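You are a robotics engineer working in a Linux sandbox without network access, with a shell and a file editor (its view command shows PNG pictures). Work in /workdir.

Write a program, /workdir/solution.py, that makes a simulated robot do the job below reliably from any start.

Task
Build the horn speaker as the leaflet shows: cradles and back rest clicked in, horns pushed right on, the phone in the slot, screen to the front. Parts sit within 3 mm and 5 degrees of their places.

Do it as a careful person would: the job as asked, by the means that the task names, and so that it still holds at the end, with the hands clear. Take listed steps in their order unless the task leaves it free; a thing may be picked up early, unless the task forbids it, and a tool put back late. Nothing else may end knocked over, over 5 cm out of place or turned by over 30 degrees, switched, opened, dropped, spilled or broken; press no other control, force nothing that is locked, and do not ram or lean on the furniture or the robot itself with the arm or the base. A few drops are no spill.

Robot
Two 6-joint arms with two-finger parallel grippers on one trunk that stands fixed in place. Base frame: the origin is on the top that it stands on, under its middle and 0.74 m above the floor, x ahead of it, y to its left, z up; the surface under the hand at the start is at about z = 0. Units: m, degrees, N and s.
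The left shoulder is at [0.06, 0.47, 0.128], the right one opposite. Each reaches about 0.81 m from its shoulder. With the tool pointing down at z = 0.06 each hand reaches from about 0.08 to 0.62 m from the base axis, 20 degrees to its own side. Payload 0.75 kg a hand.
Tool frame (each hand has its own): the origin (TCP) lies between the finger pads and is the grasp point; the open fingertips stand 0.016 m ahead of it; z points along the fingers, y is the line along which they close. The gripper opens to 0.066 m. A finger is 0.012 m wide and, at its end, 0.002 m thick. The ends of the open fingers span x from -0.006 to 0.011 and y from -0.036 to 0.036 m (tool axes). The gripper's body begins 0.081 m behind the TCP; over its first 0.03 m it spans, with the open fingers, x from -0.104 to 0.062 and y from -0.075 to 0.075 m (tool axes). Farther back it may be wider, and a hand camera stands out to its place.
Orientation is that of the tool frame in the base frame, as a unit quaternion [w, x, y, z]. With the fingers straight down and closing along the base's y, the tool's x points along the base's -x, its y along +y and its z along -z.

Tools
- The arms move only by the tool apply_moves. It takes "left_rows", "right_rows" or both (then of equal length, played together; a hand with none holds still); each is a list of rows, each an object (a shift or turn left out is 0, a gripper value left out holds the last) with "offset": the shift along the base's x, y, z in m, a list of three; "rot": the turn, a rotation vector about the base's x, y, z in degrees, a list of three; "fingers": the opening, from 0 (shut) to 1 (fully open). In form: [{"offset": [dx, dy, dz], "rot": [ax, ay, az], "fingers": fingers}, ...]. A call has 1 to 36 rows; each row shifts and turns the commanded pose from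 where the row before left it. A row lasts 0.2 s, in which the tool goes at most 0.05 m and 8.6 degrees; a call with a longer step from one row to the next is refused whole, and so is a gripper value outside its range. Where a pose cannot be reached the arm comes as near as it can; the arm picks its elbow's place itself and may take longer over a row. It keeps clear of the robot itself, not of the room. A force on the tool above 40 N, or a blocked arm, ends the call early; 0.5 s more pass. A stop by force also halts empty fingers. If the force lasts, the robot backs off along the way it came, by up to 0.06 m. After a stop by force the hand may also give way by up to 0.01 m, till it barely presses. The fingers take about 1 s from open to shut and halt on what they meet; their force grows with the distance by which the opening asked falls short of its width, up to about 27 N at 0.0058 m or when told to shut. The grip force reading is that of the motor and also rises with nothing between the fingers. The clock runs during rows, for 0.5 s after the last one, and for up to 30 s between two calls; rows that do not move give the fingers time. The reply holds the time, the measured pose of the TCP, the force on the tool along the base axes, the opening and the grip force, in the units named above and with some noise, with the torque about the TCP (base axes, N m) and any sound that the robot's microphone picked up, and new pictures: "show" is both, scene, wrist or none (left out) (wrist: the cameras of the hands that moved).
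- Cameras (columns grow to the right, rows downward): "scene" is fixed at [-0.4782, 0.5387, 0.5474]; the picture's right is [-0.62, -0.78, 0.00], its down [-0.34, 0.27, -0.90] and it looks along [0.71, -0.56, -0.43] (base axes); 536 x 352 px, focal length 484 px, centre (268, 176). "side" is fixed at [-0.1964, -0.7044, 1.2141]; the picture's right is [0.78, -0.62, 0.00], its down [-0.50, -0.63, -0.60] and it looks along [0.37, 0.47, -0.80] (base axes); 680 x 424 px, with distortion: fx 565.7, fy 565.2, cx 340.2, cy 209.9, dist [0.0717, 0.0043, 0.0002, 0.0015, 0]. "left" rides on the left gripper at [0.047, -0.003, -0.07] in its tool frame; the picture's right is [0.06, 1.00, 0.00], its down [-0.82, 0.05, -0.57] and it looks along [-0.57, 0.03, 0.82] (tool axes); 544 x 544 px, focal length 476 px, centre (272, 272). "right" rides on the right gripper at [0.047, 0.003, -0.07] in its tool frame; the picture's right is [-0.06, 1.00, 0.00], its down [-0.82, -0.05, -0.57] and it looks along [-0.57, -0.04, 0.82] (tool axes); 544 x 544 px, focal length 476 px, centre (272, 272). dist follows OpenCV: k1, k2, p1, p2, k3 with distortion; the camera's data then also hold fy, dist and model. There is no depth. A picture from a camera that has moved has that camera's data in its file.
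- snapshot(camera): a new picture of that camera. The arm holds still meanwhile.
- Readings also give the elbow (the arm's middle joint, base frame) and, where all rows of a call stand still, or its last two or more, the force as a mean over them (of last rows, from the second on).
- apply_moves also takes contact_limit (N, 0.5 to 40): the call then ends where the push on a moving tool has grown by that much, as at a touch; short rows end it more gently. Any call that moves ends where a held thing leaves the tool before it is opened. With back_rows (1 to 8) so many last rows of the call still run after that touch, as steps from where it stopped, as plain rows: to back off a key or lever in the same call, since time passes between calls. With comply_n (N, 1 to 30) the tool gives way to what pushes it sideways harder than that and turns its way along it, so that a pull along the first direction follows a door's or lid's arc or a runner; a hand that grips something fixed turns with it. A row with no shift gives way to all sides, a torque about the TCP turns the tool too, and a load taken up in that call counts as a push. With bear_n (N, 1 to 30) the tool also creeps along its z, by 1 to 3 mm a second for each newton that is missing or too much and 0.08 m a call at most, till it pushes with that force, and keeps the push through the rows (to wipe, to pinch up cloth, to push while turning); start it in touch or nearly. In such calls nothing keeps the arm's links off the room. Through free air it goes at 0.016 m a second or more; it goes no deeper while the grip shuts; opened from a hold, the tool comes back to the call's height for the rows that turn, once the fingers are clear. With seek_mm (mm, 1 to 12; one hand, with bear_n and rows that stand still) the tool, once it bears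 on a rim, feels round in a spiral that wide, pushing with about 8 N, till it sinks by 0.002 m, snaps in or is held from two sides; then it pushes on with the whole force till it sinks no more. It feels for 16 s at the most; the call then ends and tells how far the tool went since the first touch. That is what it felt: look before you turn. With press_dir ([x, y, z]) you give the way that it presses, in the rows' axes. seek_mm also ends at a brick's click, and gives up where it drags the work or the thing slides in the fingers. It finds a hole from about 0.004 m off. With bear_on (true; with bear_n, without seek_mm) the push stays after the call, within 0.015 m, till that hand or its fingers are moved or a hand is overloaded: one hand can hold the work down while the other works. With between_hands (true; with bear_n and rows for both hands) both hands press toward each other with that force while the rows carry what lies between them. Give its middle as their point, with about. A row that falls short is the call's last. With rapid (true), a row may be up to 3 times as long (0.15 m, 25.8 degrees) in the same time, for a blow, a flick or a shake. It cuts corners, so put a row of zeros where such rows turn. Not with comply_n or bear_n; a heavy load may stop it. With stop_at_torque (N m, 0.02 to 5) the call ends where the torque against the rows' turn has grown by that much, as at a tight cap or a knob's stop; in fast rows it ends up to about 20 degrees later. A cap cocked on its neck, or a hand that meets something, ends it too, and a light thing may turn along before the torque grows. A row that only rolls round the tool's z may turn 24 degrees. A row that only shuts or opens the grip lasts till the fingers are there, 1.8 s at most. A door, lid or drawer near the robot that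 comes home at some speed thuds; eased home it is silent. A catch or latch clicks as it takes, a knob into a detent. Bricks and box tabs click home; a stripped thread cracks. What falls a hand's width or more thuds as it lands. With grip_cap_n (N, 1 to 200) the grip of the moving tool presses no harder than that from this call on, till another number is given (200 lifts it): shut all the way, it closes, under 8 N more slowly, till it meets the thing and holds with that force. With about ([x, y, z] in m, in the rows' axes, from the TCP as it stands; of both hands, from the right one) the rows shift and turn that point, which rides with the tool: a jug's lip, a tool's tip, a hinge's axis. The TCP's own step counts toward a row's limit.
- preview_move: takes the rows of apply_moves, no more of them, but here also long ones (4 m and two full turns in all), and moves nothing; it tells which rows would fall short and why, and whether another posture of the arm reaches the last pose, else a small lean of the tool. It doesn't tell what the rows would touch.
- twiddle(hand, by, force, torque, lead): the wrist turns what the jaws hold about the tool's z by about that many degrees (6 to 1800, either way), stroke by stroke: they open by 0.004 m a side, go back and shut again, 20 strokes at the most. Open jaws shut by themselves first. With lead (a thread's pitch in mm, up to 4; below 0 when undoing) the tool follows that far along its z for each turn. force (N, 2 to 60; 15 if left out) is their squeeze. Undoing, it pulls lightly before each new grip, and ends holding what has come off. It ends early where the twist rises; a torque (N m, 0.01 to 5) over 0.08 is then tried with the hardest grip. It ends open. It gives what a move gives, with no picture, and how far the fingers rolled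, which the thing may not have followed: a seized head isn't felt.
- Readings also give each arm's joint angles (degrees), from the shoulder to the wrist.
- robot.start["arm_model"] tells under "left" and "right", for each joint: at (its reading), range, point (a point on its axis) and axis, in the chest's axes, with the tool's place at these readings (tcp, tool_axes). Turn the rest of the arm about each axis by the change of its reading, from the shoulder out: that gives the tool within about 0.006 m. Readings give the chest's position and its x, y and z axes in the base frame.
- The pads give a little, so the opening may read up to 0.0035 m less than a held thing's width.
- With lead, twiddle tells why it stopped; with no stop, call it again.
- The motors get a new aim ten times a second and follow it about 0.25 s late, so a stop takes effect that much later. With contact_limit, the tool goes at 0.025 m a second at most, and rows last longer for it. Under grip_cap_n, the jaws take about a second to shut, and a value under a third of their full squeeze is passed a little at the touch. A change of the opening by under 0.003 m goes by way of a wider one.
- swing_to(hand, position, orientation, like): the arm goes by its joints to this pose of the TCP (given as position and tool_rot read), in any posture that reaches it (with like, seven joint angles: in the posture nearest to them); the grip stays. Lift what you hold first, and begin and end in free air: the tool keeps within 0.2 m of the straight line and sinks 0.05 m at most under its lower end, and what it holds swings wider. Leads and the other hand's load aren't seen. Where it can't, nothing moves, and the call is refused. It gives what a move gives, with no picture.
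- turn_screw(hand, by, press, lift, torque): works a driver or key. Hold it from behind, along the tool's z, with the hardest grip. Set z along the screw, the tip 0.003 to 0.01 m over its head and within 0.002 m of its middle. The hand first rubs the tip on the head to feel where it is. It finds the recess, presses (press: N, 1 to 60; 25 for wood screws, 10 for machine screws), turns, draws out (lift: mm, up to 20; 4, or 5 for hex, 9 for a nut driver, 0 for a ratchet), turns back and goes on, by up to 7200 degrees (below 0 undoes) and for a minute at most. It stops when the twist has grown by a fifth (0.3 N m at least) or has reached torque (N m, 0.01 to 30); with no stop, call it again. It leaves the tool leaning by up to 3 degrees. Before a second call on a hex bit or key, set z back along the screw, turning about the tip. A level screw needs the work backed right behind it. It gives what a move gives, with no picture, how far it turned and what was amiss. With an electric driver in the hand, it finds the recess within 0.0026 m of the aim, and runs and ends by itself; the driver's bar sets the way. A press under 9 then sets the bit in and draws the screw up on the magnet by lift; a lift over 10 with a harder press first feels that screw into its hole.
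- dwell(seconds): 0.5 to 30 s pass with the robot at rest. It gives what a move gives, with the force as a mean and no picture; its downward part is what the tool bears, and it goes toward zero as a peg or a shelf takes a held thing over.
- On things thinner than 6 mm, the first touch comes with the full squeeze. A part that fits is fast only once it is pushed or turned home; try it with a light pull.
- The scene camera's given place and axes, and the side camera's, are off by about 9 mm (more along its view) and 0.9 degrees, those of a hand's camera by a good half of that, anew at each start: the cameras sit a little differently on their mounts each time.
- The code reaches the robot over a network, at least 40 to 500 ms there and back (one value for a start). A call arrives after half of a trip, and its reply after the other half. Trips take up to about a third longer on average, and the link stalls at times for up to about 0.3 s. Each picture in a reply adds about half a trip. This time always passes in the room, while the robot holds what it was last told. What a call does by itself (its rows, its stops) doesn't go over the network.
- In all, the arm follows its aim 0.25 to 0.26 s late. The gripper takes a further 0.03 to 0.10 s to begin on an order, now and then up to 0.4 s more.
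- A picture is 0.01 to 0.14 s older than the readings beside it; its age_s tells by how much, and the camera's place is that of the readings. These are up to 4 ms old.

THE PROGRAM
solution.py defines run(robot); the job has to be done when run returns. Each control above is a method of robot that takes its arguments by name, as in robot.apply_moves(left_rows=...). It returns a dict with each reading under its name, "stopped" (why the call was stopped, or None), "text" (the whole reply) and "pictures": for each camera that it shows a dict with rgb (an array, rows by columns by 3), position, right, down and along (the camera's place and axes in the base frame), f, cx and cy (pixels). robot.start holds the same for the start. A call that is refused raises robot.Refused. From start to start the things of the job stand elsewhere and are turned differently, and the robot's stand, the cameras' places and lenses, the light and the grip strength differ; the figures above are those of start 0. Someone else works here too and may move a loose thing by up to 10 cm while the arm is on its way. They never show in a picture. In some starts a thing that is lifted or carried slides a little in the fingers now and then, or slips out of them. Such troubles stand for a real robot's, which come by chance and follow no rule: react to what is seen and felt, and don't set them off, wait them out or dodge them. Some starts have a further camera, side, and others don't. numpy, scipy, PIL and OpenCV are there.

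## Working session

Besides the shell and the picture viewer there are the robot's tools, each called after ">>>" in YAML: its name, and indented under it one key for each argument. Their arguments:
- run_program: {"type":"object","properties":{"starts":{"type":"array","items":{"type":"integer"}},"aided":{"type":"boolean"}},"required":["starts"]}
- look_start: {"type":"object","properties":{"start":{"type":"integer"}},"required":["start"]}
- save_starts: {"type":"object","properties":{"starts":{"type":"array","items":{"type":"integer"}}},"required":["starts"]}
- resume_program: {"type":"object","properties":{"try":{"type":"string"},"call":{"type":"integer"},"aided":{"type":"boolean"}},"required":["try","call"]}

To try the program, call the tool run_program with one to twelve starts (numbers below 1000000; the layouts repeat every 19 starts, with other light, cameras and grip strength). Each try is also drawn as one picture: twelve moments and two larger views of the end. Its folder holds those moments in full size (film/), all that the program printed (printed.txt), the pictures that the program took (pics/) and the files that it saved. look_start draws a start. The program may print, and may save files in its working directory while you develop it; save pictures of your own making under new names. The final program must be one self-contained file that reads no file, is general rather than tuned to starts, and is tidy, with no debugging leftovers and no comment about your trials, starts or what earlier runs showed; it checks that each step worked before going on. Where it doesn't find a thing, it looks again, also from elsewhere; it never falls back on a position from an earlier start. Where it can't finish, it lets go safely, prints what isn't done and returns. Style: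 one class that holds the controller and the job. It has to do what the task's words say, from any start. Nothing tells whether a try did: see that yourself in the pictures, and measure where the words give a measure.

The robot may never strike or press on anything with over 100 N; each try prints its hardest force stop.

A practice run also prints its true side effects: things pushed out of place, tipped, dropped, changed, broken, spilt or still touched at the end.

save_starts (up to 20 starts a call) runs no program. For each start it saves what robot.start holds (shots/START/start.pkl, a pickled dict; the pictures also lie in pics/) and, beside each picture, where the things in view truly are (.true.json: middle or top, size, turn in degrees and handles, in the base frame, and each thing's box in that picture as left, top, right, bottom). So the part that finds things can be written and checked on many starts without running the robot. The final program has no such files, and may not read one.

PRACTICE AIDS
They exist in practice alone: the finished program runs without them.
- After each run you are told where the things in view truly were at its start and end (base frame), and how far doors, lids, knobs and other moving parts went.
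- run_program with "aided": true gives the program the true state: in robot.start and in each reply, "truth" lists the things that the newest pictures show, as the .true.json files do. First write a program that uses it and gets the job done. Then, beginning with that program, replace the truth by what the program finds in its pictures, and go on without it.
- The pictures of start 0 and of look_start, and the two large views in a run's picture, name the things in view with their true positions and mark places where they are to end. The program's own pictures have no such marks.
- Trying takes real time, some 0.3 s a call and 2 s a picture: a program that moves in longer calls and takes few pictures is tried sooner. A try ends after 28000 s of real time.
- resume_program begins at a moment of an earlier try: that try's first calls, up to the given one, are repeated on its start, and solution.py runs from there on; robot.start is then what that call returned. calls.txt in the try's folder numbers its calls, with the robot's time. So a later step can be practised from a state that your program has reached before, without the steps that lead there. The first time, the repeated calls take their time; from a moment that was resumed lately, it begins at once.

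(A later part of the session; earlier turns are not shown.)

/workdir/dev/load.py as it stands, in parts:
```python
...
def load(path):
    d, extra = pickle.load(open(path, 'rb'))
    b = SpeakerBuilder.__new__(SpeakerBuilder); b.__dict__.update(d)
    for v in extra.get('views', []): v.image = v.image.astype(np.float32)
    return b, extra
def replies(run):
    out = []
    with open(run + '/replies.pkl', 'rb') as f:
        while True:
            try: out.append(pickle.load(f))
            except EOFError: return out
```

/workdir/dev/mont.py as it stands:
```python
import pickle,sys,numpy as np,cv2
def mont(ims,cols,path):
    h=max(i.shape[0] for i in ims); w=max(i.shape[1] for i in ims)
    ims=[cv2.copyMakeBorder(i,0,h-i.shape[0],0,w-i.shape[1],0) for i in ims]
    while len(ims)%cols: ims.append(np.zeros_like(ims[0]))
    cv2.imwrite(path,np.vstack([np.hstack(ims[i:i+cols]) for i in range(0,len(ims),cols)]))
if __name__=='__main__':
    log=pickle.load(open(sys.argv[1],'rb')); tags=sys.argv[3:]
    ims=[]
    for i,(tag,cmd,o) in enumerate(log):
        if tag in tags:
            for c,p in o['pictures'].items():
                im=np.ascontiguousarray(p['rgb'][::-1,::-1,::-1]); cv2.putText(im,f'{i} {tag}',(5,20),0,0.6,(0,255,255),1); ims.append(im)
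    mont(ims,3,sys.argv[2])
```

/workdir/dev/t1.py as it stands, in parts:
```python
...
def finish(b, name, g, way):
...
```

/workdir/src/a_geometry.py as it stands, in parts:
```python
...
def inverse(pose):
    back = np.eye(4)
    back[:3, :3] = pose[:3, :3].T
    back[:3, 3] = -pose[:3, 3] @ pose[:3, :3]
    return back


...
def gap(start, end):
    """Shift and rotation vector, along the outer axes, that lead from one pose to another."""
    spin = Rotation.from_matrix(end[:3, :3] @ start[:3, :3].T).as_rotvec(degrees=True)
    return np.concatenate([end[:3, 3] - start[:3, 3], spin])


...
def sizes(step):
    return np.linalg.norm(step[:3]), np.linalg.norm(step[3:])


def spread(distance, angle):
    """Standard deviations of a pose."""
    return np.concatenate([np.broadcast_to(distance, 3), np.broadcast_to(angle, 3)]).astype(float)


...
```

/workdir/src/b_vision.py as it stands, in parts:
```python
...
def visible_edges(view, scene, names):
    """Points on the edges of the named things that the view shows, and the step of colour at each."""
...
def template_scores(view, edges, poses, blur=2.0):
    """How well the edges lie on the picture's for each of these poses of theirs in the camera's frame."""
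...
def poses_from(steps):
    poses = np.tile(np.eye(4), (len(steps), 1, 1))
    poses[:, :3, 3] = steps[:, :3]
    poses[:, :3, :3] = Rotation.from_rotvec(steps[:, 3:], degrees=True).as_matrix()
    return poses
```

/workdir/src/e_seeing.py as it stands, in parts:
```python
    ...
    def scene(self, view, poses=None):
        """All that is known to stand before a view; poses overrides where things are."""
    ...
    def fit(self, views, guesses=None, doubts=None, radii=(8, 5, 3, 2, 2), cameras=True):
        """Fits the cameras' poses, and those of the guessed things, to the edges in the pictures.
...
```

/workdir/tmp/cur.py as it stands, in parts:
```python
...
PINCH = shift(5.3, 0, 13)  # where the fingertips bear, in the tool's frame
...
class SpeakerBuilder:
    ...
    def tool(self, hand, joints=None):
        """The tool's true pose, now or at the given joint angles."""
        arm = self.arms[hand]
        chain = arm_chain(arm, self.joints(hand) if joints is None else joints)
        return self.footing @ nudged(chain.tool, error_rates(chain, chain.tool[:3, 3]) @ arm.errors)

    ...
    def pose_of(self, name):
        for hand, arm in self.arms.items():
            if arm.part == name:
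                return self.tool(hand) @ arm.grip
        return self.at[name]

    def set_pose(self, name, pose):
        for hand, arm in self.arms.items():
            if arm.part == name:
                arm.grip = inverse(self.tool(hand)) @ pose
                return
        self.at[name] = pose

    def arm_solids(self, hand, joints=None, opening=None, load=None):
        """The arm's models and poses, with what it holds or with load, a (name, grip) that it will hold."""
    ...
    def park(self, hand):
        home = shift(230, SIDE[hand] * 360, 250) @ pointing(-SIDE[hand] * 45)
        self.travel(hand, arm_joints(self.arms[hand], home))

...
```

```bash
cd /workdir && cat src/e_seeing.py src/g_handling.py
```

```text
    # ------------------------------------------------------------------------------------ seeing

    def new_view(self, picture, hand):
        pose = shift(*1000 * np.array(picture["position"]))
        pose[:3, :3] = Rotation.from_matrix(np.array([picture[k] for k in ("right", "down", "along")]).T).as_matrix()
        return SimpleNamespace(
            hand=hand, pose=pose, focal=picture["f"], centre=np.array([picture["cx"], picture["cy"]]) - 0.5,
            image=cv2.GaussianBlur(picture["rgb"].astype(np.float32), (0, 0), 0.7),
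            size=np.array(picture["rgb"].shape[1::-1]))

    def photograph(self, hand):
        """A picture from a hand's camera, with the camera's pose as far as the arm's is known."""
        self.readings = self.robot.apply_moves(**{hand + "_rows": [{"offset": [0, 0, 0]}]}, show="wrist")
        view = self.new_view(self.readings["pictures"][hand], hand)
        view.joints, view.opening = self.joints(hand), self.opening(hand)
        view.other = self.arm_solids(OTHER[hand])
        self.expect(view)
        return view

    def camera_rates(self, view):
        arm = self.arms[view.hand]
        chain = arm_chain(arm, view.joints)
        return np.kron(np.eye(2), self.footing[:3, :3]) @ error_rates(chain, (chain.tool @ arm.mount)[:3, 3])

    def expect(self, view):
        arm, rates = self.arms[view.hand], self.camera_rates(view)
        view.pose = view.expected = self.tool(view.hand, view.joints) @ arm.mount
        view.doubt = np.sqrt(np.diag(rates @ arm.doubt @ rates.T)) + spread(0.5, 0.2)

    def learn(self, view):
        """Updates the arm's errors by where the camera was found to be."""
        arm, rates = self.arms[view.hand], self.camera_rates(view)
        noise = np.linalg.inv(view.information / 6 + np.diag(spread(50, 20) ** -2)) + np.diag(spread(0.3, 0.1) ** 2)
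        gain = arm.doubt @ rates.T @ np.linalg.inv(rates @ arm.doubt @ rates.T + noise)
        arm.errors = arm.errors + gain @ gap(self.tool(view.hand, view.joints) @ arm.mount, view.pose)
        arm.doubt = arm.doubt - gain @ rates @ arm.doubt

    def scene(self, view, poses=None):
        """All that is known to stand before a view; poses overrides where things are."""
        tool = view.pose @ inverse(self.arms[view.hand].mount)
        scene = {name: solid for name, solid in view.other.items() if name not in KIND}
        scene["finger+"] = (MODELS["finger+"], tool @ shift(y=view.opening / 2))
        scene["finger-"] = (MODELS["finger-"], tool @ shift(y=-view.opening / 2))
        scene.update(self.things())
        scene.update({arm.part: (MODELS[KIND[arm.part]], self.pose_of(arm.part))
                      for arm in self.arms.values() if arm.part})
        scene.update({name: (MODELS[KIND[name]], pose) for name, pose in (poses or {}).items()})
        return scene

    def fit(self, views, guesses=None, doubts=None, radii=(8, 5, 3, 2, 2), cameras=True):
        """Fits the cameras' poses, and those of the guessed things, to the edges in the pictures.

        Gives for each thing its pose, its spread, and the number and share of its edge points that match.
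        """
        guesses = guesses or {}
        poses, loose = dict(guesses), list(guesses)
        names = loose + [name for name in self.at if cameras and name not in [*loose, "stand", "leaflet"]]
        doubt = [doubts[name] for name in loose] + [view.doubt if cameras else spread(1e-3, 1e-3) for view in views]
        prior = np.concatenate(doubt) ** -2 * 4
        middles = [shift(*MODELS[KIND[name]].middle) for name in loose]
        for radius in radii:
            rates, offsets, weights, owners = [], [], [], []
            for v, view in enumerate(views):
                edges = visible_edges(view, self.scene(view, poses), names)
                offset, weight = match_edges(view, edges, radius)
                rate = np.zeros((len(offset), len(loose) + len(views), 6))
                rate[:, len(loose) + v] = -edge_rates(view, edges, view.pose[:3, 3])
                for k, name in enumerate(loose):
                    rate[:, k] = edge_rates(view, edges, (poses[name] @ middles[k])[:3, 3]) * (edges.owner == k)[:, None]
                rates.append(rate.reshape(len(offset), len(prior)))
                offsets.append(offset)
                weights.append(weight)
                owners.append(edges.owner)
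            rates, offsets, weights, owners = (np.concatenate(x) for x in (rates, offsets, weights, owners))
            pull = [gap(poses[name] @ middle, guesses[name] @ middle) for name, middle in zip(loose, middles)]
            pull += [gap(view.pose, view.expected) * cameras for view in views]
            step, information = robust_step(rates, offsets, weights, radius, prior, np.concatenate(pull))
            for k, name in enumerate(loose):
                poses[name] = nudged(poses[name] @ middles[k], step[6 * k:6 * k + 6]) @ inverse(middles[k])
            for k, view in enumerate(views, len(loose)):
                if cameras:
                    view.pose = nudged(view.pose, step[6 * k:6 * k + 6])
                    view.information = information[6 * k:6 * k + 6, 6 * k:6 * k + 6]
        matched = (weights > 0) & (np.abs(offsets - rates @ step) < 1)
        spreads = 2 * np.sqrt(np.diag(np.linalg.inv(information + np.diag(prior)))).reshape(-1, 6)
        return {name: SimpleNamespace(pose=poses.get(name), spread=spreads[k] if name in loose else None,
                                      count=matched[owners == k].sum(), seen=(owners == k).sum(),
                                      share=matched[owners == k].sum() / max((owners == k).sum(), 1))
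                for k, name in enumerate(names)}

    def locate(self, view):
        """Finds the camera's true pose from the known things that it shows; tells if they match."""
        doubt = view.doubt[3:].max()
        if doubt > 0.5:
            edges = visible_edges(view, self.scene(view), [name for name in self.at if name not in ("stand", "leaflet")])
            reach = min(3 * doubt + 1, 8)
            swings, rolls = np.arange(-reach, reach, 0.5), np.arange(-(reach // 1.5), reach // 1.5 + 1) * 1.5
            poses = pose_grid(about_x=swings, about_y=swings, about_z=rolls) @ inverse(view.pose)
            view.pose = inverse(poses[template_scores(view, edges, poses).argmax()])
        found = self.fit([view], radii=(10, 7, 5, 3, 2, 2) if doubt > 0.5 else (6, 3, 2)).values()
        count = sum(thing.count for thing in found)
        view.share = count / max(sum(thing.seen for thing in found), 1)
        view.found = count > 80 and view.share > 0.45
        if not view.found:
            view.pose = view.expected
        return view.found

    def look(self, hand):
        """Takes a picture, locates it and, if the hand is empty, learns the arm's errors from it."""
        view = self.photograph(hand)
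        if self.locate(view) and not self.arms[hand].part:
            self.learn(view)
        return view

    def calibrate_mount(self, views):
        """Finds where the camera sits on its hand from the outline of the fingers in its pictures."""
        arm = self.arms[views[0].hand]
        corners = np.array([(-23.8, 6.6, -50), (0.3, 0, 16), (10.3, 0, 16), (10.3, 1.5, 16), (19.4, 21.5, -30)])

        def outline(view, mount):
            points, across = [], []
            for side, (a, b, count) in itertools.product(BOTH, ((1, 0, 30), (1, 2, 10), (3, 4, 30))):
                end = corners[a] + (corners[b] - corners[a]) * (0.45 if count > 10 else 1)
                line = np.linspace(corners[a], end, count + 2)[1:-1] + (0, view.opening / 2, 0)
                pixels = project(view, carry(inverse(mount), line * (1, side, 1)))
                inner = project(view, carry(inverse(mount), (4, side * (view.opening / 2 + 5), 2)))
                normal = (pixels[-1] - pixels[0])[::-1] * (-1, 1)
                normal *= np.sign(normal @ (pixels[0] - inner)) / np.linalg.norm(normal)
                points.append(line * (1, side, 1))
                across.append(np.tile(normal, (count, 1)))
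            points = np.vstack(points)
            return SimpleNamespace(points=points, across=np.vstack(across), step=np.ones((len(points), 3)),
                                   pixels=project(view, carry(inverse(mount), points)))

        across, along = np.arange(-12, 12.1, 1), np.arange(-20, 20.1, 2.5)
        poses = pose_grid(across, across, along) @ inverse(arm.mount)
        scores = sum(template_scores(view, outline(view, arm.mount), poses, blur=3) for view in views)
        mount = inverse(poses[scores.argmax()])
        for radius in (10, 6, 4, 3, 2, 2):
            rates, offsets, weights = [], [], []
            for view in views:
                edges = outline(view, mount)
                offset, weight = match_edges(view, edges, radius)
                rates.append(-edge_rates(SimpleNamespace(pose=mount, focal=view.focal), edges, mount[:3, 3]))
                offsets.append(offset)
                weights.append(weight * ((edges.pixels > 2) & (edges.pixels < view.size - 3)).all(1))
            step, _ = robust_step(np.vstack(rates), np.concatenate(offsets), np.concatenate(weights), radius,
                                  spread(5, 0.3) ** -2 * 4, gap(mount, arm.mount))
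            mount = nudged(mount, step)
        arm.mount = mount

    def find_board(self, view):
        """Looks for the board all over the table; leaves the view's pose in the board's frame."""
        guess = shift(180, 0, 0)
        seen_from = view.pose
        view.pose = inverse(guess) @ seen_from
        view.other = {}
        edges = visible_edges(view, self.things(), ["base"])
        moves = pose_grid(np.arange(-100, 101, 5), np.arange(-160, 161, 5), about_z=np.arange(-24, 25, 4))
        scores = template_scores(view, edges, inverse(view.pose) @ moves, blur=3)
        for _ in range(4):
            best = moves[scores.argmax()]
            view.pose = view.expected = inverse(guess @ best) @ seen_from
            view.doubt = spread(20, 4)
            self.fit([view], radii=(14, 10, 7))
            view.expected, view.doubt = view.pose, spread(10, 1.5)
            if self.locate(view) and view.share > 0.55:
                return True
            scores[np.linalg.norm(moves[:, :3, 3] - best[:3, 3], axis=1) < 20] = 0
        return False

    def viewpoint(self, hand, focus, yaw, lean, distance, avoid=(), subject=()):
        """Joint angles from which the camera sees a point, as near to the wanted way as there is room."""
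        arm = self.arms[hand]
        others = [self.arm_solids(OTHER[hand]), *avoid]
        obstacles = {**self.things(), **{(i, name): solid for i, solids in enumerate(others) for name, solid in solids.items()}}
        screen = {**self.things(subject), **{name: solid for name, solid in others[-1].items() if name not in subject}}
        changes = itertools.product((0, -15, 15, -30, 30, -50, 50), (0, -10, 10, -20, 20, -35), (0, 35, 70, -25, 120))
        for d_yaw, d_lean, d_far in sorted(changes, key=lambda c: abs(c[0]) / 15 + abs(c[1]) / 10 + abs(c[2]) / 30):
            camera = pointing(yaw + d_yaw, lean + d_lean) @ arm.mount
            camera[:3, 3] = focus - (distance + d_far) * (camera[:3, 2] - 0.08 * camera[:3, 1])
            joints = self.solve(hand, camera @ inverse(arm.mount))
            if joints is None or self.clearance(self.arm_solids(hand, joints, FULL_OPENING), obstacles, 26) < 25:
                continue
            lens = SimpleNamespace(pose=camera, focal=500.0, centre=np.zeros(2))
            spot = carry(inverse(camera), focus)
            pixels = project(lens, spot) + [(0, 0), (30, 0), (-30, 0), (0, 30), (0, -30)]
            if (cast(lens, pixels, screen)[0] > spot[2] - 45).sum() >= 4:
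                return joints
        return None

    def look_at(self, hand, focus, yaw, lean, distance, **options):
        joints = self.viewpoint(hand, np.array(focus, float), yaw, lean, distance, **options)
        if joints is None:
            raise RuntimeError(f"the {hand} camera finds no place to look from")
        self.travel(hand, joints, fingers=FULL_OPENING)
        return self.look(hand)

    def survey(self):
        """Finds the board, and calibrates the cameras' mounts and the arms. Gives the pictures."""
        for hand in HANDS:
            self.park(hand)
        views, found, read = {}, [], []
        for hand in HANDS:
            side, views[hand] = SIDE[hand], []
            for y, z, yaw, opening in ((190, 230, -90, 30), (220, 250, -80, 48), (200, 240, -95, 66)):
                tool = shift(190, side * y, z) @ pointing(side * yaw)
                self.travel(hand, arm_joints(self.arms[hand], tool), fingers=opening, rest=3)
                views[hand].append(self.photograph(hand))
            self.calibrate_mount(views[hand])
        self.at = {"board": np.eye(4), "base": np.eye(4), **HOLDERS}
        for hand in HANDS:
            for view in views[hand][::-1]:
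                self.expect(view)
                place = view.pose[:2, 3]
                if self.find_board(view):
                    views[hand].remove(view)
                    views[hand].insert(0, view)
                    found.append(view.pose[:2, 3])
                    read.append(place)
                    break
            else:
                raise RuntimeError("the parts board isn't in sight")
        across, read_across = found[0] - found[1], read[0] - read[1]
        self.footing = turn(z=(np.arctan2(*across[::-1]) - np.arctan2(*read_across[::-1])) / RAD)
        self.footing[:2, 3] = np.mean(found, 0) - self.footing[:2, :2] @ np.mean(read, 0)
        self.at["stand"] = self.footing
        for hand in HANDS:
            self.learn(views[hand][0])
            for view in views[hand][1:]:
                self.expect(view)
                view.other = {}
                if self.locate(view):
                    self.learn(view)
        return views["left"] + views["right"]

    # ---------------------------------------------------------------------------------- handling

    def strain(self, hand, tool):
        """How awkward a pose of the tool is for the arm; infinite where it can't be taken."""
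        joints = self.solve(hand, tool) if tool[2, 2] < -0.3 else None
        if joints is None:
            return np.inf
        lean = np.arccos(np.clip(-tool[2, 2], -1, 1)) / RAD
        tight = np.minimum(joints - JOINT_LOW, JOINT_HIGH - joints)
        return (lean / 25) ** 2 + (np.clip(1 - tight / 25, 0, 1) ** 2).sum() * 3 + abs(joints[5]) / 200

    def room(self, hand, name, tool, grip, width, obstacles):
        """The opening with which the hand best fits round a part, and the room that it then has."""
        joints = self.solve(hand, tool)
        part = {name: (MODELS[KIND[name]], tool @ grip)}
        solids = self.arm_solids(hand, joints, width + 3, load=(None, None))
        if self.clearance(solids, part, 2) < 0.5:
            return 0, -np.inf
        options = []
        for play in (10, 7, 4):
            opening = min(width + 2 * play, FULL_OPENING)
            clear = self.clearance(self.arm_solids(hand, joints, opening, load=(None, None)), obstacles, 8)
            options.append((min(clear, (opening - width) / 2), opening))
            if clear >= play or clear >= 8:
                break
        clear, opening = max(options)
        return opening, clear

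    def choose_grasp(self, name, places, hands=HANDS):
        """The best way to take a part from where it is to one of these poses, or None."""
        kind, source = KIND[name], self.at[name]
        obstacles = self.things([name])
        options = []
        for (point, axis, width, cost), angle, side in itertools.product(GRASPS[kind], range(0, 360, 10), BOTH):
            across = side * np.eye(3)[axis]
            along = turn(*across * angle)[:3, :3] @ np.roll(across, 1)
            pinch = shift(*point)
            pinch[:3, :3] = np.array([np.cross(across, along), across, along]).T
            grip = PINCH @ inverse(pinch)
            for hand in hands:
                first = cost + self.strain(hand, source @ inverse(grip)) / 2
                for place in places if np.isfinite(first) else ():
                    total = first + self.strain(hand, place @ inverse(grip))
                    if np.isfinite(total):
                        options.append(SimpleNamespace(hand=hand, grip=grip, width=width, place=place, cost=total))
        best = None
        for grasp in sorted(options, key=lambda option: option.cost):
            if best and grasp.cost >= best.cost:
                break
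            hand, tool = grasp.hand, source @ inverse(grasp.grip)
            grasp.opening, clear = self.room(hand, name, tool, grasp.grip, grasp.width, obstacles)
            if clear < 1.5:
                continue
            end = grasp.place @ inverse(grasp.grip)
            grasp.parting, end_clear = self.room(hand, name, end, grasp.grip, grasp.width, obstacles)
            ways = [self.solve(hand, pose) for pose in (tool @ shift(z=-55), shift(z=50) @ tool, shift(z=45) @ end)]
            if end_clear < 2 or any(joints is None for joints in ways):
                continue
            grasp.cost += (max(6 - clear, 0) + max(6 - end_clear, 0)) / 1.5
            if not best or grasp.cost < best.cost:
                best = grasp
        return best

    def pick(self, name, grasp):
        """Looks at a part from close by, takes it and lifts it clear."""
        hand, arm = grasp.hand, self.arms[grasp.hand]
        self.travel(hand, self.solve(hand, self.at[name] @ inverse(grasp.grip) @ shift(z=-55)), fingers=FULL_OPENING)
        view = self.look(hand)
        found = self.fit([view], {name: self.at[name]}, {name: spread(1.5, 1.5)}, cameras=False)[name]
        if found.share < 0.4:
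            raise RuntimeError(f"the {name} isn't where it was")
        self.at[name] = found.pose
        tool = found.pose @ inverse(grasp.grip)
        self.grip(hand, grasp.opening)
        self.settle(hand, tool @ shift(z=-35), within=1.5, tries=2)
        if self.glide(hand, tool, contact_limit=10):
            raise RuntimeError(f"the {hand} hand met something on its way to the {name}")
        self.settle(hand, tool, within=1.0, tries=2)
        self.grip(hand, 0)
        if not grasp.width - 4.5 < self.opening(hand) < grasp.width + 1.5:
            raise RuntimeError(f"the fingers missed the {name}")
        arm.part, arm.grip = name, inverse(self.tool(hand)) @ self.at.pop(name)
        if self.glide(hand, shift(z=50) @ self.tool(hand)):
            raise RuntimeError(f"the {name} didn't come up freely")

    def watch(self, hand, focus, yaws, place):
        """Measures how a hand holds its part, with the other hand's camera from several sides."""
        name, watcher = self.arms[hand].part, OTHER[hand]
        avoid = [self.arm_solids(hand, self.solve(hand, place @ inverse(self.arms[hand].grip), slack=8))]
        views = [self.look_at(watcher, focus, yaw, 20, 210, avoid=avoid, subject=[name]) for yaw in yaws]
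        found = self.fit(views, {name: self.pose_of(name), "base": self.at["base"]},
                         {name: spread(3, 3), "base": spread((0.3, 0.3, 0.01), (0.01, 0.01, 0.2))})
        self.set_pose(name, found[name].pose)
        self.at["base"] = found["base"].pose
        return found, views

    def let_go(self, hand, opening):
        """Opens the fingers and draws them back from the part."""
        arm = self.arms[hand]
        self.relax(hand)
        self.at[arm.part], arm.part = self.pose_of(arm.part), None
        self.grip(hand, opening)
        self.glide(hand, self.tool(hand) @ shift(z=-55))

    def plug(self, hand, place):
        """Puts a tab into its slot, one corner first, and presses it till it clicks. Tells if it did."""
        arm = self.arms[hand]
        axis, half = TABS[KIND[arm.part]]
        along, up = place[:3, axis], place[:3, 2]
        across = np.cross(up, along)
        corner = shift(*half * np.eye(3)[axis])
        mouth = place @ corner @ shift(z=8)
        tilt = np.cross((0, 0, 7), np.eye(3)[axis])

        def tip():
            return (self.pose_of(arm.part) @ corner)[:3, 3]

        def offset():
            return np.array([along, across, up]) @ (tip() - mouth[:3, 3])

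        def sweep(reach):
            return [self.swing(hand, tip(), across * (side * reach - offset()[1])) for side in (1, -1, 0)]

        for height, pace in ((15, 12), (8, 3), (2.5, 3)):
            self.glide(hand, shift(*height * up - 3 * along) @ mouth @ turn(*tilt) @ inverse(arm.grip @ corner), pace)
        self.note("above", offset())
        self.rub(hand, [self.swing(hand, tip(), (-3 - offset()[0]) * along - offset()[1] * across)], -up, 1, rest=6)
        for reach in (2.5, 3, 4, 5):
            self.note("touch", offset(), self.force(hand))
            if offset()[2] < -1.5 or offset()[0] > -0.5:
                break
            self.rub(hand, sweep(reach), -up, 1)
        if offset()[2] > -1.5:
            return False
        pushed = 0
        while offset()[0] < -0.4 and pushed < 6:
            push = self.flex(hand, tip(), 2 * along)
            self.rub(hand, [push / 2] + [push + change for change in sweep(1)], -up, 1, pace=1.2)
            pushed += 2
            self.note("push", offset(), self.force(hand), gap(place, self.pose_of(arm.part))[3:])
        part = self.pose_of(arm.part) @ corner
        upright = self.solve(hand, nudged(part, np.r_[0, 0, 0, gap(part, mouth)[3:]]) @ inverse(arm.grip @ corner), 8)
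        change = upright - self.joints(hand)
        self.rub(hand, [change * (i + 1) / 8 for i in range(8)] + [change + side for side in sweep(1)], -up, 2, pace=1.2)
        self.note("upright", gap(place, self.pose_of(arm.part)), self.force(hand), self.snapped)
        if gap(place, self.pose_of(arm.part))[2] > 6:
            return False
        self.rub(hand, [self.flex(hand, tip(), -pushed * along)], -up, 3, pace=4)
        for newtons in (6, 10, 15):
            self.note("press", gap(place, self.pose_of(arm.part)), self.force(hand), self.snapped)
            if self.snapped:
                break
            self.rub(hand, [], -up, newtons, rest=8)
        return self.snapped

    def ease_in(self, hand, place, way, depth, newtons):
        """Slides a part along a way into its place, feeling round where it catches. Tells if it got there."""
        arm = self.arms[hand]
        side = np.cross(way, place[:3, :3] @ (0.8, 0.6, 0) if abs(way[2]) > 0.5 else (0, 0, 1))
        sides = [place[:3, 0], place[:3, 1]] if abs(way[2]) > 0.5 else [side, np.cross(way, side)]

        def remaining():
            return way @ (place - self.pose_of(arm.part))[:3, 3]

        def aimed(distance):
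            return shift(*-distance * way) @ place @ inverse(arm.grip)

        for distance in (depth + 14, depth + 8, depth + 3):
            self.glide(hand, aimed(distance), pace=4)
        self.note("above", gap(place, self.pose_of(arm.part)))
        stalls = 0
        while remaining() > 1 and stalls < 4:
            before = remaining()
            self.glide(hand, aimed(max(before - 10, -1)), pace=2, contact_limit=5)
            self.note("slide", gap(place, self.pose_of(arm.part)), self.force(hand), bool(self.readings["stopped"]))
            if before - remaining() < 1.5 and remaining() > 1:
                stalls += 1
                centre = self.pose_of(arm.part)[:3, 3]
                turns = np.linspace(0, 2 * np.pi, 9)
                ring = [(1.5 + stalls) * (np.cos(t) * sides[0] + np.sin(t) * sides[1]) for t in turns] + [np.zeros(3)]
                self.rub(hand, [self.swing(hand, centre, move) for move in ring], way, 2 if before > depth - 4 else newtons, pace=1)
                self.note("feel", gap(place, self.pose_of(arm.part)), self.force(hand))
        self.rub(hand, [], way, newtons, rest=8)
        self.note("home", gap(place, self.pose_of(arm.part)), self.force(hand), self.snapped)
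        return remaining() < 3

    def note(self, *words):
        print("  ", *words)
```

```bash
cd /workdir && cat dev/rec.py dev/load.py dev/t1.py dev/t2.py dev/t_survey.py tmp/m.py build.sh; nproc; free -g
```

```text
# ======== dev only ========
import pickle, time, os, copy
np.set_printoptions(suppress=True, linewidth=170, precision=2)
class Recorder:
    def __init__(s, robot):
        s.r = robot; s.start = robot.start; s.Refused = robot.Refused; s.n = 0
        s.f = open('replies.pkl', 'wb'); pickle.dump(('start', {}, robot.start), s.f)
    def __getattr__(s, name):
        def call(**kw):
            o = getattr(s.r, name)(**kw); s.n += 1
            pickle.dump((name, kw, o), s.f); s.f.flush()
            return o
        return call
def overlay(b, view, poses=None, names=None, scale=1):
    im = cv2.resize(np.clip(view.image[:, :, ::-1], 0, 255).astype(np.uint8), None, fx=scale, fy=scale, interpolation=cv2.INTER_CUBIC)
    sc = b.scene(view, poses); E = visible_edges(view, sc, names or [n for n in sc if n in KIND and n != 'stand'])
    off, w = match_edges(view, E, 2)
    for p, o, ww in zip(E.pixels, off, w):
        cv2.circle(im, tuple(np.round(((p + .5) * scale - .5) * 8).astype(int)), 6, (0, 255, 0) if ww > 0 and abs(o) < 1 else (0, 0, 255), -1, cv2.LINE_AA, 3)
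    return np.ascontiguousarray(im[::-1, ::-1])
def dump(b, path, **extra):
    pickle.dump(({k: v for k, v in b.__dict__.items() if k != 'robot'}, extra), open(path, 'wb'))
def checkpoint(b, label, **extra):
    dump(b, f'ck_{label}.pkl', n=b.robot.n, **extra); print('checkpoint', label, 'call', b.robot.n)
def restore(cls, robot, path):
    d, extra = pickle.load(open(path, 'rb'))
    b = cls.__new__(cls); b.__dict__.update(d); b.robot = Recorder(robot); b.robot.n = extra['n']; b.readings = robot.start
    return b, extra
def truth_pose(b, name):
    t = [t for t in b.robot.start['truth'] if name in t['name']][0]
    bs = [t for t in b.robot.start['truth'] if 'speaker base' in t['name']][0]['centre']
    c = 1000 * (np.array(t['centre']) - [bs[0], bs[1], 0])
    return shift(*c) @ turn(z=t['yaw'] + 90)
def save_views(b, views, label):
    for i, v in enumerate(views): cv2.imwrite(f'{label}_{i}.png', overlay(b, v, scale=2))
"""Load a dumped controller state with the current sources."""
import sys, glob, pickle, types, os
sys.path.insert(0, '/workdir/dev')
from mont import mont
_src = ''.join(open(f).read() for f in sorted(glob.glob('/workdir/src/[a-z]_*.py'))) + open('/workdir/dev/rec.py').read()
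open('/workdir/tmp/cur.py', 'w').write(_src)
sys.path.insert(0, '/workdir/tmp')
from cur import *
import cur
def load(path):
    d, extra = pickle.load(open(path, 'rb'))
    b = SpeakerBuilder.__new__(SpeakerBuilder); b.__dict__.update(d)
    for v in extra.get('views', []): v.image = v.image.astype(np.float32)
    return b, extra
def replies(run):
    out = []
    with open(run + '/replies.pkl', 'rb') as f:
        while True:
            try: out.append(pickle.load(f))
            except EOFError: return out
DEPTH = {'cradle': 8, 'rest': 8, 'duct': 30, 'horn': 30, 'phone': 42}
def step(b, name):
    kind = KIND[name]
    g = b.choose_grasp(name, [b.at['base'] @ PLACES[name] @ a for a in ALIKE[kind]]); h = g.hand
    print(name, h, 'cost %.1f' % g.cost, carry(inverse(g.grip), PINCH[:3, 3]), inverse(g.grip)[:3, 2])
    b.park(OTHER[h]); b.pick(name, g); arm = b.arms[h]
    way = np.array([0, -np.sign(g.place[1, 3]), 0]) if kind == 'horn' else np.array([0, 0, -1.])
    hover = shift(*-way * (DEPTH[kind] + 16)) @ g.place
    b.travel(h, b.solve(h, shift(z=25) @ hover @ inverse(arm.grip))); b.glide(h, hover @ inverse(arm.grip))
    g0 = arm.grip; s = SIDE[OTHER[h]]
    f, views = b.watch(h, (hover @ shift(*MODELS[kind].middle / 2))[:3, 3], (-s * 130, -s * 50), g.place)
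    print('   watch %.2f' % f[name].share, f[name].count, f[name].spread, 'in hand', gap(g0, arm.grip), 'opening', b.opening(h))
    save_views(b, views, name[:6].replace(' ', '') + kind)
    checkpoint(b, name.replace(' ', '_'), g=g, way=way, views=views)
    return finish(b, name, g, way)
def finish(b, name, g, way):
    kind = KIND[name]; h = g.hand; b.snapped = False
    for k in range(3):
        ok = b.plug(h, g.place) if kind in TABS else b.ease_in(h, g.place, way, DEPTH[kind], 12 if kind == 'horn' else 3)
        if ok or kind not in TABS: break
        b.relax(h); b.glide(h, shift(z=12) @ b.tool(h))
    b.send(h, [], rest=3); print('   still', b.force(h))
    b.let_go(h, g.parting)
    v = b.look(OTHER[h])
    f = b.fit([v], {name: b.at[name]}, {name: spread(3, 3)})[name]; b.at[name] = f.pose
    print('   result', ok, '%.2f' % f.share, gap(g.place, f.pose), 't %.0f' % b.readings['time_s'])
    save_views(b, [v], 'end' + name[:6].replace(' ', '') + kind)
    return ok
def run(robot):
    b = SpeakerBuilder(Recorder(robot))
    b.survey()
    b.at['duct'] = truth_pose(b, 'duct'); b.at['leaflet'] = truth_pose(b, 'leaflet') @ shift(z=-133)
    for name in PLACES:
        if not step(b, name): break
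    b.park('left'); b.park('right')
def run(robot):
    b, e = restore(SpeakerBuilder, robot, '/workdir/runs/009_start5/ck_hover.pkl')
    h = 'right'; arm = b.arms[h]; name = arm.part; place = e['g'].place
    C = shift(20, 0, 0); rng = np.random.default_rng(1)
    P = lambda: gap(place @ shift(20, 0, 8), b.pose_of(name) @ C)
    def swing(d):
        ch = arm_chain(arm, b.joints(h)); r = carry(inverse(b.footing), (b.pose_of(name) @ C)[:3, 3]) - ch.pivots[4]
        w = np.cross(r, b.footing[:3, :3].T @ d) / (r @ r) / RAD
        return np.r_[0, 0, 0, np.linalg.solve(ch.axes[3:].T, w)]
    def rub(ds, pace, rest=0):
        b.send(h, [arm.aim + swing(np.array([*d, 0.])) for d in ds], pace=pace, rest=rest, bear_n=1, press_dir=[0, 0, -1])
    for k in range(10):
        dy = rng.uniform(-1, 1)
        T = lambda z: place @ shift(16.5, dy, 8 + z) @ turn(y=7) @ inverse(C) @ inverse(arm.grip)
        b.glide(h, T(16)); b.glide(h, T(9), pace=3); b.glide(h, T(2.5), pace=3); p0 = P(); t0 = b.readings['time_s']
        out = [p0[:3]]
        rub([(-3.5 - p0[0], dy - p0[1])], 1, 6); out.append(P()[:3])
        for i in range(4):
            if P()[2] < -1.5: break
            a = 2.5 + i / 2; p = P()
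            rub([(0, a - p[1]), (0, -a - p[1]), (0, -p[1])], .7); out.append(P()[:3])
        print(k, *out, b.force(h))
        if P()[2] < -1.5:
            x = 5 - P()[0]
            rub([(x / 2, 0), (x, 0), (x, 1), (x, -1), (x, 0)], 1, 2); p1 = P(); f1 = b.force(h)
            print('    push', p1, f1, b.readings.get('heard'), '%.1f' % (b.readings['time_s'] - t0))
        if b.readings.get('heard'): break
        arm.aim = b.joints(h)
        b.glide(h, shift(z=12) @ b.tool(h))
    g0 = arm.grip
    f, views = b.watch(h, place[:3, 3], (-130, -50), place)
    print(gap(g0, arm.grip), arm.band)
class Dev(SpeakerBuilder):
    def learn(s, view):
        g = gap(s.tool(view.hand, view.joints) @ s.arms[view.hand].mount, view.pose)
        print('  learn', view.hand, 'share %.2f' % view.share, 'innov', g, 'doubt', view.doubt, 'cpu %.0f' % time.process_time())
        super().learn(view)
def run(robot):
    b = Dev(Recorder(robot))
    m0 = {h: b.arms[h].mount.copy() for h in HANDS}
    views = b.survey()
    for h in HANDS: print(h, 'mount', gap(m0[h], b.arms[h].mount))
    print('footing', gap(np.eye(4), inverse(b.footing)))
    b.at['leaflet'] = b.footing @ shift(450, 0, 0)
    b.park('right')
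    for a in (((130, 250, 30), -20, -15, 330), ((120, 90, 40), -50, -10, 300), ((60, 200, 30), -110, -25, 330)):
        views.append(b.look_at('left', *a))
    b.park('left')
    for a in (((150, -130, 40), 15, -5, 330), ((60, -100, 30), 110, -10, 300)):
        views.append(b.look_at('right', *a))
    for v in views: v.image = v.image.astype(np.float16)
    dump(b, 'state.pkl', views=views)
import sys,cv2; sys.path.insert(0,'/workdir/dev')
from mont import mont
size=int(sys.argv[1]); cols=int(sys.argv[2])
mont([cv2.resize(cv2.imread(f),(size,size),interpolation=cv2.INTER_AREA) for f in sys.argv[3:]],cols,'/workdir/tmp/v.png')
#!/bin/bash
cd /workdir; cat src/[a-z]_*.py > solution.py
for t in "$@"; do cat $t >> solution.py; done
python3 -c "compile(open('solution.py').read(),'solution.py','exec')"
2
               total        used        free      shared  buff/cache   available
Mem:               3           0           3           0           0           3
Swap:              0           0           0
```

```bash
cd /workdir && ls runs/017_start5 runs/017_start5/film && cat runs/017_start5/printed.txt | cut -c1-200
```

```text
runs/017_start5:
calls.txt
ck_duct.pkl
ck_left_cradle.pkl
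ck_right_cradle.pkl
ductduct_0.png
ductduct_1.png
endductduct_0.png
endleftccradle_0.png
endrightcradle_0.png
film
film.png
leftccradle_0.png
leftccradle_1.png
pics
printed.txt
replies.pkl
rightcradle_0.png
rightcradle_1.png
solution.py

runs/017_start5/film:
00_0s.png
01_20s.png
02_43s.png
03_56s.png
04_82s.png
05_101s.png
06_126s.png
07_153s.png
08_189s.png
09_213s.png
10_259s.png
11_306s.png
left cradle right cost 0.5 [ 0.  0. 17.] [ 0.  0. -1.]
   watch 0.65 287 [0.15 0.24 0.18 0.59 0.26 0.36] in hand [ 0.27 -0.04  0.21  0.11 -0.24  0.05] opening 4.7
checkpoint left_cradle call 31
   above [-5.98  0.45  0.77]
   touch [-3.52 -0.05 -1.73] [-0.91  1.17  1.42]
   push [-1.99 -0.32 -3.03] [-1.61  2.75 -1.12] [-0.2   6.77  0.2 ]
   push [ 0.52 -0.01 -3.82] [-3.54  1.83  1.39] [0.02 6.42 0.2 ]
   upright [ 0.43  0.08  1.92 -0.37  0.35 -0.06] [-2.55  4.93  1.49] True
   press [ 0.28 -0.11  1.62 -0.37  0.24 -0.17] [0.47 3.82 2.03] True
   still [0.47 3.85 3.36]
   result True 0.86 [-0.16  0.51  0.17 -0.02  0.04  0.09] t 112
right cradle right cost 0.5 [ 0.  0. 17.] [ 0.  0. -1.]
   watch 0.82 374 [0.12 0.27 0.25 0.56 0.26 0.37] in hand [ 0.24  0.03  2.66  0.77 -0.29  0.05] opening 4.8999999999999995
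checkpoint right_cradle call 63
   above [-3.8  -0.43  2.49]
   touch [-2.89  0.39 -1.96] [0.47 0.69 0.92]
   push [-1.74  0.31 -3.91] [-0.23  0.03  2.92] [0.21 6.29 0.15]
   push [-0.97 -0.06 -4.09] [-0.63  1.    2.22] [0.09 6.18 0.15]
   push [ 0.37 -0.61 -4.64] [-3.88 -0.37  1.77] [-0.02  5.95  0.27]
   upright [ 0.38 -0.27  0.4  -0.41  0.37 -0.04] [-3.12  1.29  3.59] True
   press [-0.72  0.19  0.21 -0.18  0.38 -0.27] [1.96 1.09 3.19] True
   still [1.86 1.19 5.22]
   result True 0.80 [-0.32  0.35 -0.12 -0.27 -0.06 -0.12] t 183
duct left cost 0.2 [ 0. -0. -2.] [ 0. -0. -1.]
   watch 0.29 300 [0.19 0.18 0.4  0.34 0.53 0.14] in hand [-2.11  0.67  0.27 -1.05  2.15  0.4 ] opening 42.8
checkpoint duct call 98
   above [-0.59  3.02 31.74  0.65  0.36  0.02]
   slide [-0.56  0.81 22.17  0.17  0.19  0.1 ] [0.3 0.2 0.2] False
   slide [-0.77  0.13 10.   -0.   -0.16 -0.45] [ 0.28 -1.5   0.7 ] False
   slide [-1.13  1.22  7.83  0.16  0.01 -0.37] [ 1.81  0.98 -0.5 ] True
   slide [-0.78  0.37  7.97 -0.16 -0.16 -0.27] [ 0.49 -1.21  1.6 ] True
   feel [ 0.22 -0.53  5.97 -0.64 -0.49 -0.23] [ 0.37 -1.7   6.97]
   slide [ 0.07 -0.64  6.09 -0.64 -0.32 -0.16] [ 0.18 -1.6   3.5 ] True
   feel [-0.11 -1.75  6.28 -1.28 -0.66 -0.12] [0.05 0.5  1.35]
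   slide [ 0.17 -1.93  6.17 -1.05 -0.24 -0.15] [-0.42 -1.7   4.5 ] True
   feel [-0.18 -3.74  6.34 -1.76 -0.66  0.06] [0.14 0.14 1.23]
   slide [-0.35 -1.56  6.5  -1.28 -0.49  0.04] [-0.17  2.4  -2.1 ] True
   feel [-0.97 -4.13  6.25 -1.76 -0.66 -0.11] [-0.23  2.3   5.38]
   home [-1.07 -4.03  6.25 -1.76 -0.66 -0.1 ] [0.09 0.76 4.08] True
   still [-0.16  1.75  1.35]
   result False 0.79 [-1.13 -1.62  0.89 -0.06 -0.06  0.06] t 293
```

View /workdir/start0/pics/000_side.png

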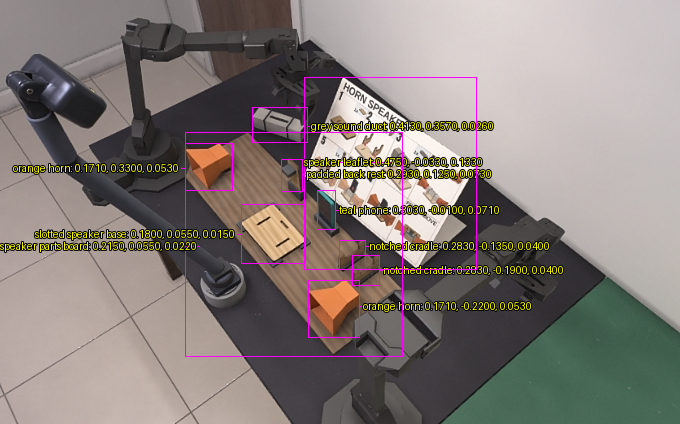

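```bash
cd /workdir && python3 - <<'E'
import re
s=open('src/e_seeing.py').read()
s=s.replace('''    def locate(self, view):''','''    def trace(self, views, name, pivot, reach):
        """Searches round a part's pose, by moves of about reach at the pivot, for where its edges match best."""
        guess = self.pose_of(name)
        edges = [visible_edges(view, self.scene(view), [name]) for view in views]
        steps = np.zeros((1, 6))
        for scale, blur in ((1, 4), (0.3, 3), (0.1, 2)):
            steps = np.vstack([steps, np.repeat(steps, 3000 // len(steps), 0) + self.random.normal(0, scale * reach, (3000, 6))])
            moves = pivot @ poses_from(steps) @ inverse(pivot)
            scores = sum(template_scores(view, edge, inverse(view.pose) @ moves, blur) * min(len(edge.points), 250)
                         for view, edge in zip(views, edges))
            steps = steps[np.argsort(-scores)[:30]]
        return moves[scores.argmax()] @ guess

    def locate(self, view):''')
open('src/e_seeing.py','w').write(s)
E
cat > tmp/a.py <<'E'
import sys; sys.path.insert(0,'/workdir/dev')
from load import *
for ck,name,h in (('duct','duct','left'),('right_cradle','right cradle','right'),('left_cradle','left cradle','right')):
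    b,e=load(f'/workdir/runs/017_start5/ck_{ck}.pkl')
    R=replies('/workdir/runs/017_start5'); b.readings=R[e['n']][2]
    views=e['views']
    for v in views: v.other=b.arm_solids(h)
    arm=b.arms[h]; g0=e['g'].grip; arm.grip=g0
    t=time.time()
    p=b.trace(views,name,b.tool(h)@PINCH,spread((6,1,7),(1,10,1)))
    print(time.time()-t, gap(b.pose_of(name),p))
    f=b.fit(views,{name:p,'base':b.at['base']},{name:spread(3,3),'base':spread((.3,.3,.01),(.01,.01,.2))},radii=(5,3,2,2))
    print(f[name].share,f[name].count,gap(b.pose_of(name),f[name].pose),f[name].spread, f['base'].share)
E
python3 tmp/a.py
```

```text
0.6654727458953857 [ 1.09 -0.01 -5.56  0.07  0.8   0.1 ]
0.761248852157943 829 [ 0.69 -0.36 -5.6   0.2  -0.02  0.27] [0.15 0.17 0.19 0.12 0.23 0.11] 0.9467889908256881
0.49243807792663574 [-0.68 -0.1  -3.61 -1.01  0.03 -0.42]
0.8901098901098901 405 [-0.64 -0.16 -3.76 -0.51 -0.25 -0.15] [0.12 0.27 0.24 0.51 0.26 0.37] 0.9826086956521739
0.5174727439880371 [-0.63  0.53 -1.16 -0.56  0.03  0.54]
0.7050691244239631 306 [-0.22  0.64 -0.83 -0.19 -0.51 -0.33] [0.15 0.25 0.18 0.56 0.25 0.36] 0.9902120717781403
```

```bash
cd /workdir && python3 - <<'E'
s=open('src/g_handling.py').read()
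old=s[s.index('        found = self.fit(views, {name: self.pose_of(name), "base"'):s.index('        self.set_pose(name, found[name].pose)')]
new='''        guess = self.trace(views, name, self.tool(hand) @ PINCH, spread((6, 1, 7), (1, 10, 1)))
        found = self.fit(views, {name: guess, "base": self.at["base"]},
                         {name: spread(3, 3), "base": spread((0.3, 0.3, 0.01), (0.01, 0.01, 0.2))}, radii=(5, 3, 2, 2))
'''
s=s.replace(old,new)
open('src/g_handling.py','w').write(s)
s=open('dev/t1.py').read()
s=s.replace("    return finish(b, name, g, way)\n","    if kind == 'horn': return False\n    return finish(b, name, g, way)\n")
s=s.replace("    b.park('left'); b.park('right')\n","")
s=s.replace("    return ok\n","    return sizes(gap(g.place, f.pose))[0] < 3\n")
open('dev/t1.py','w').write(s)
E
./build.sh dev/rec.py dev/t1.py
```

```text
(no output)
```

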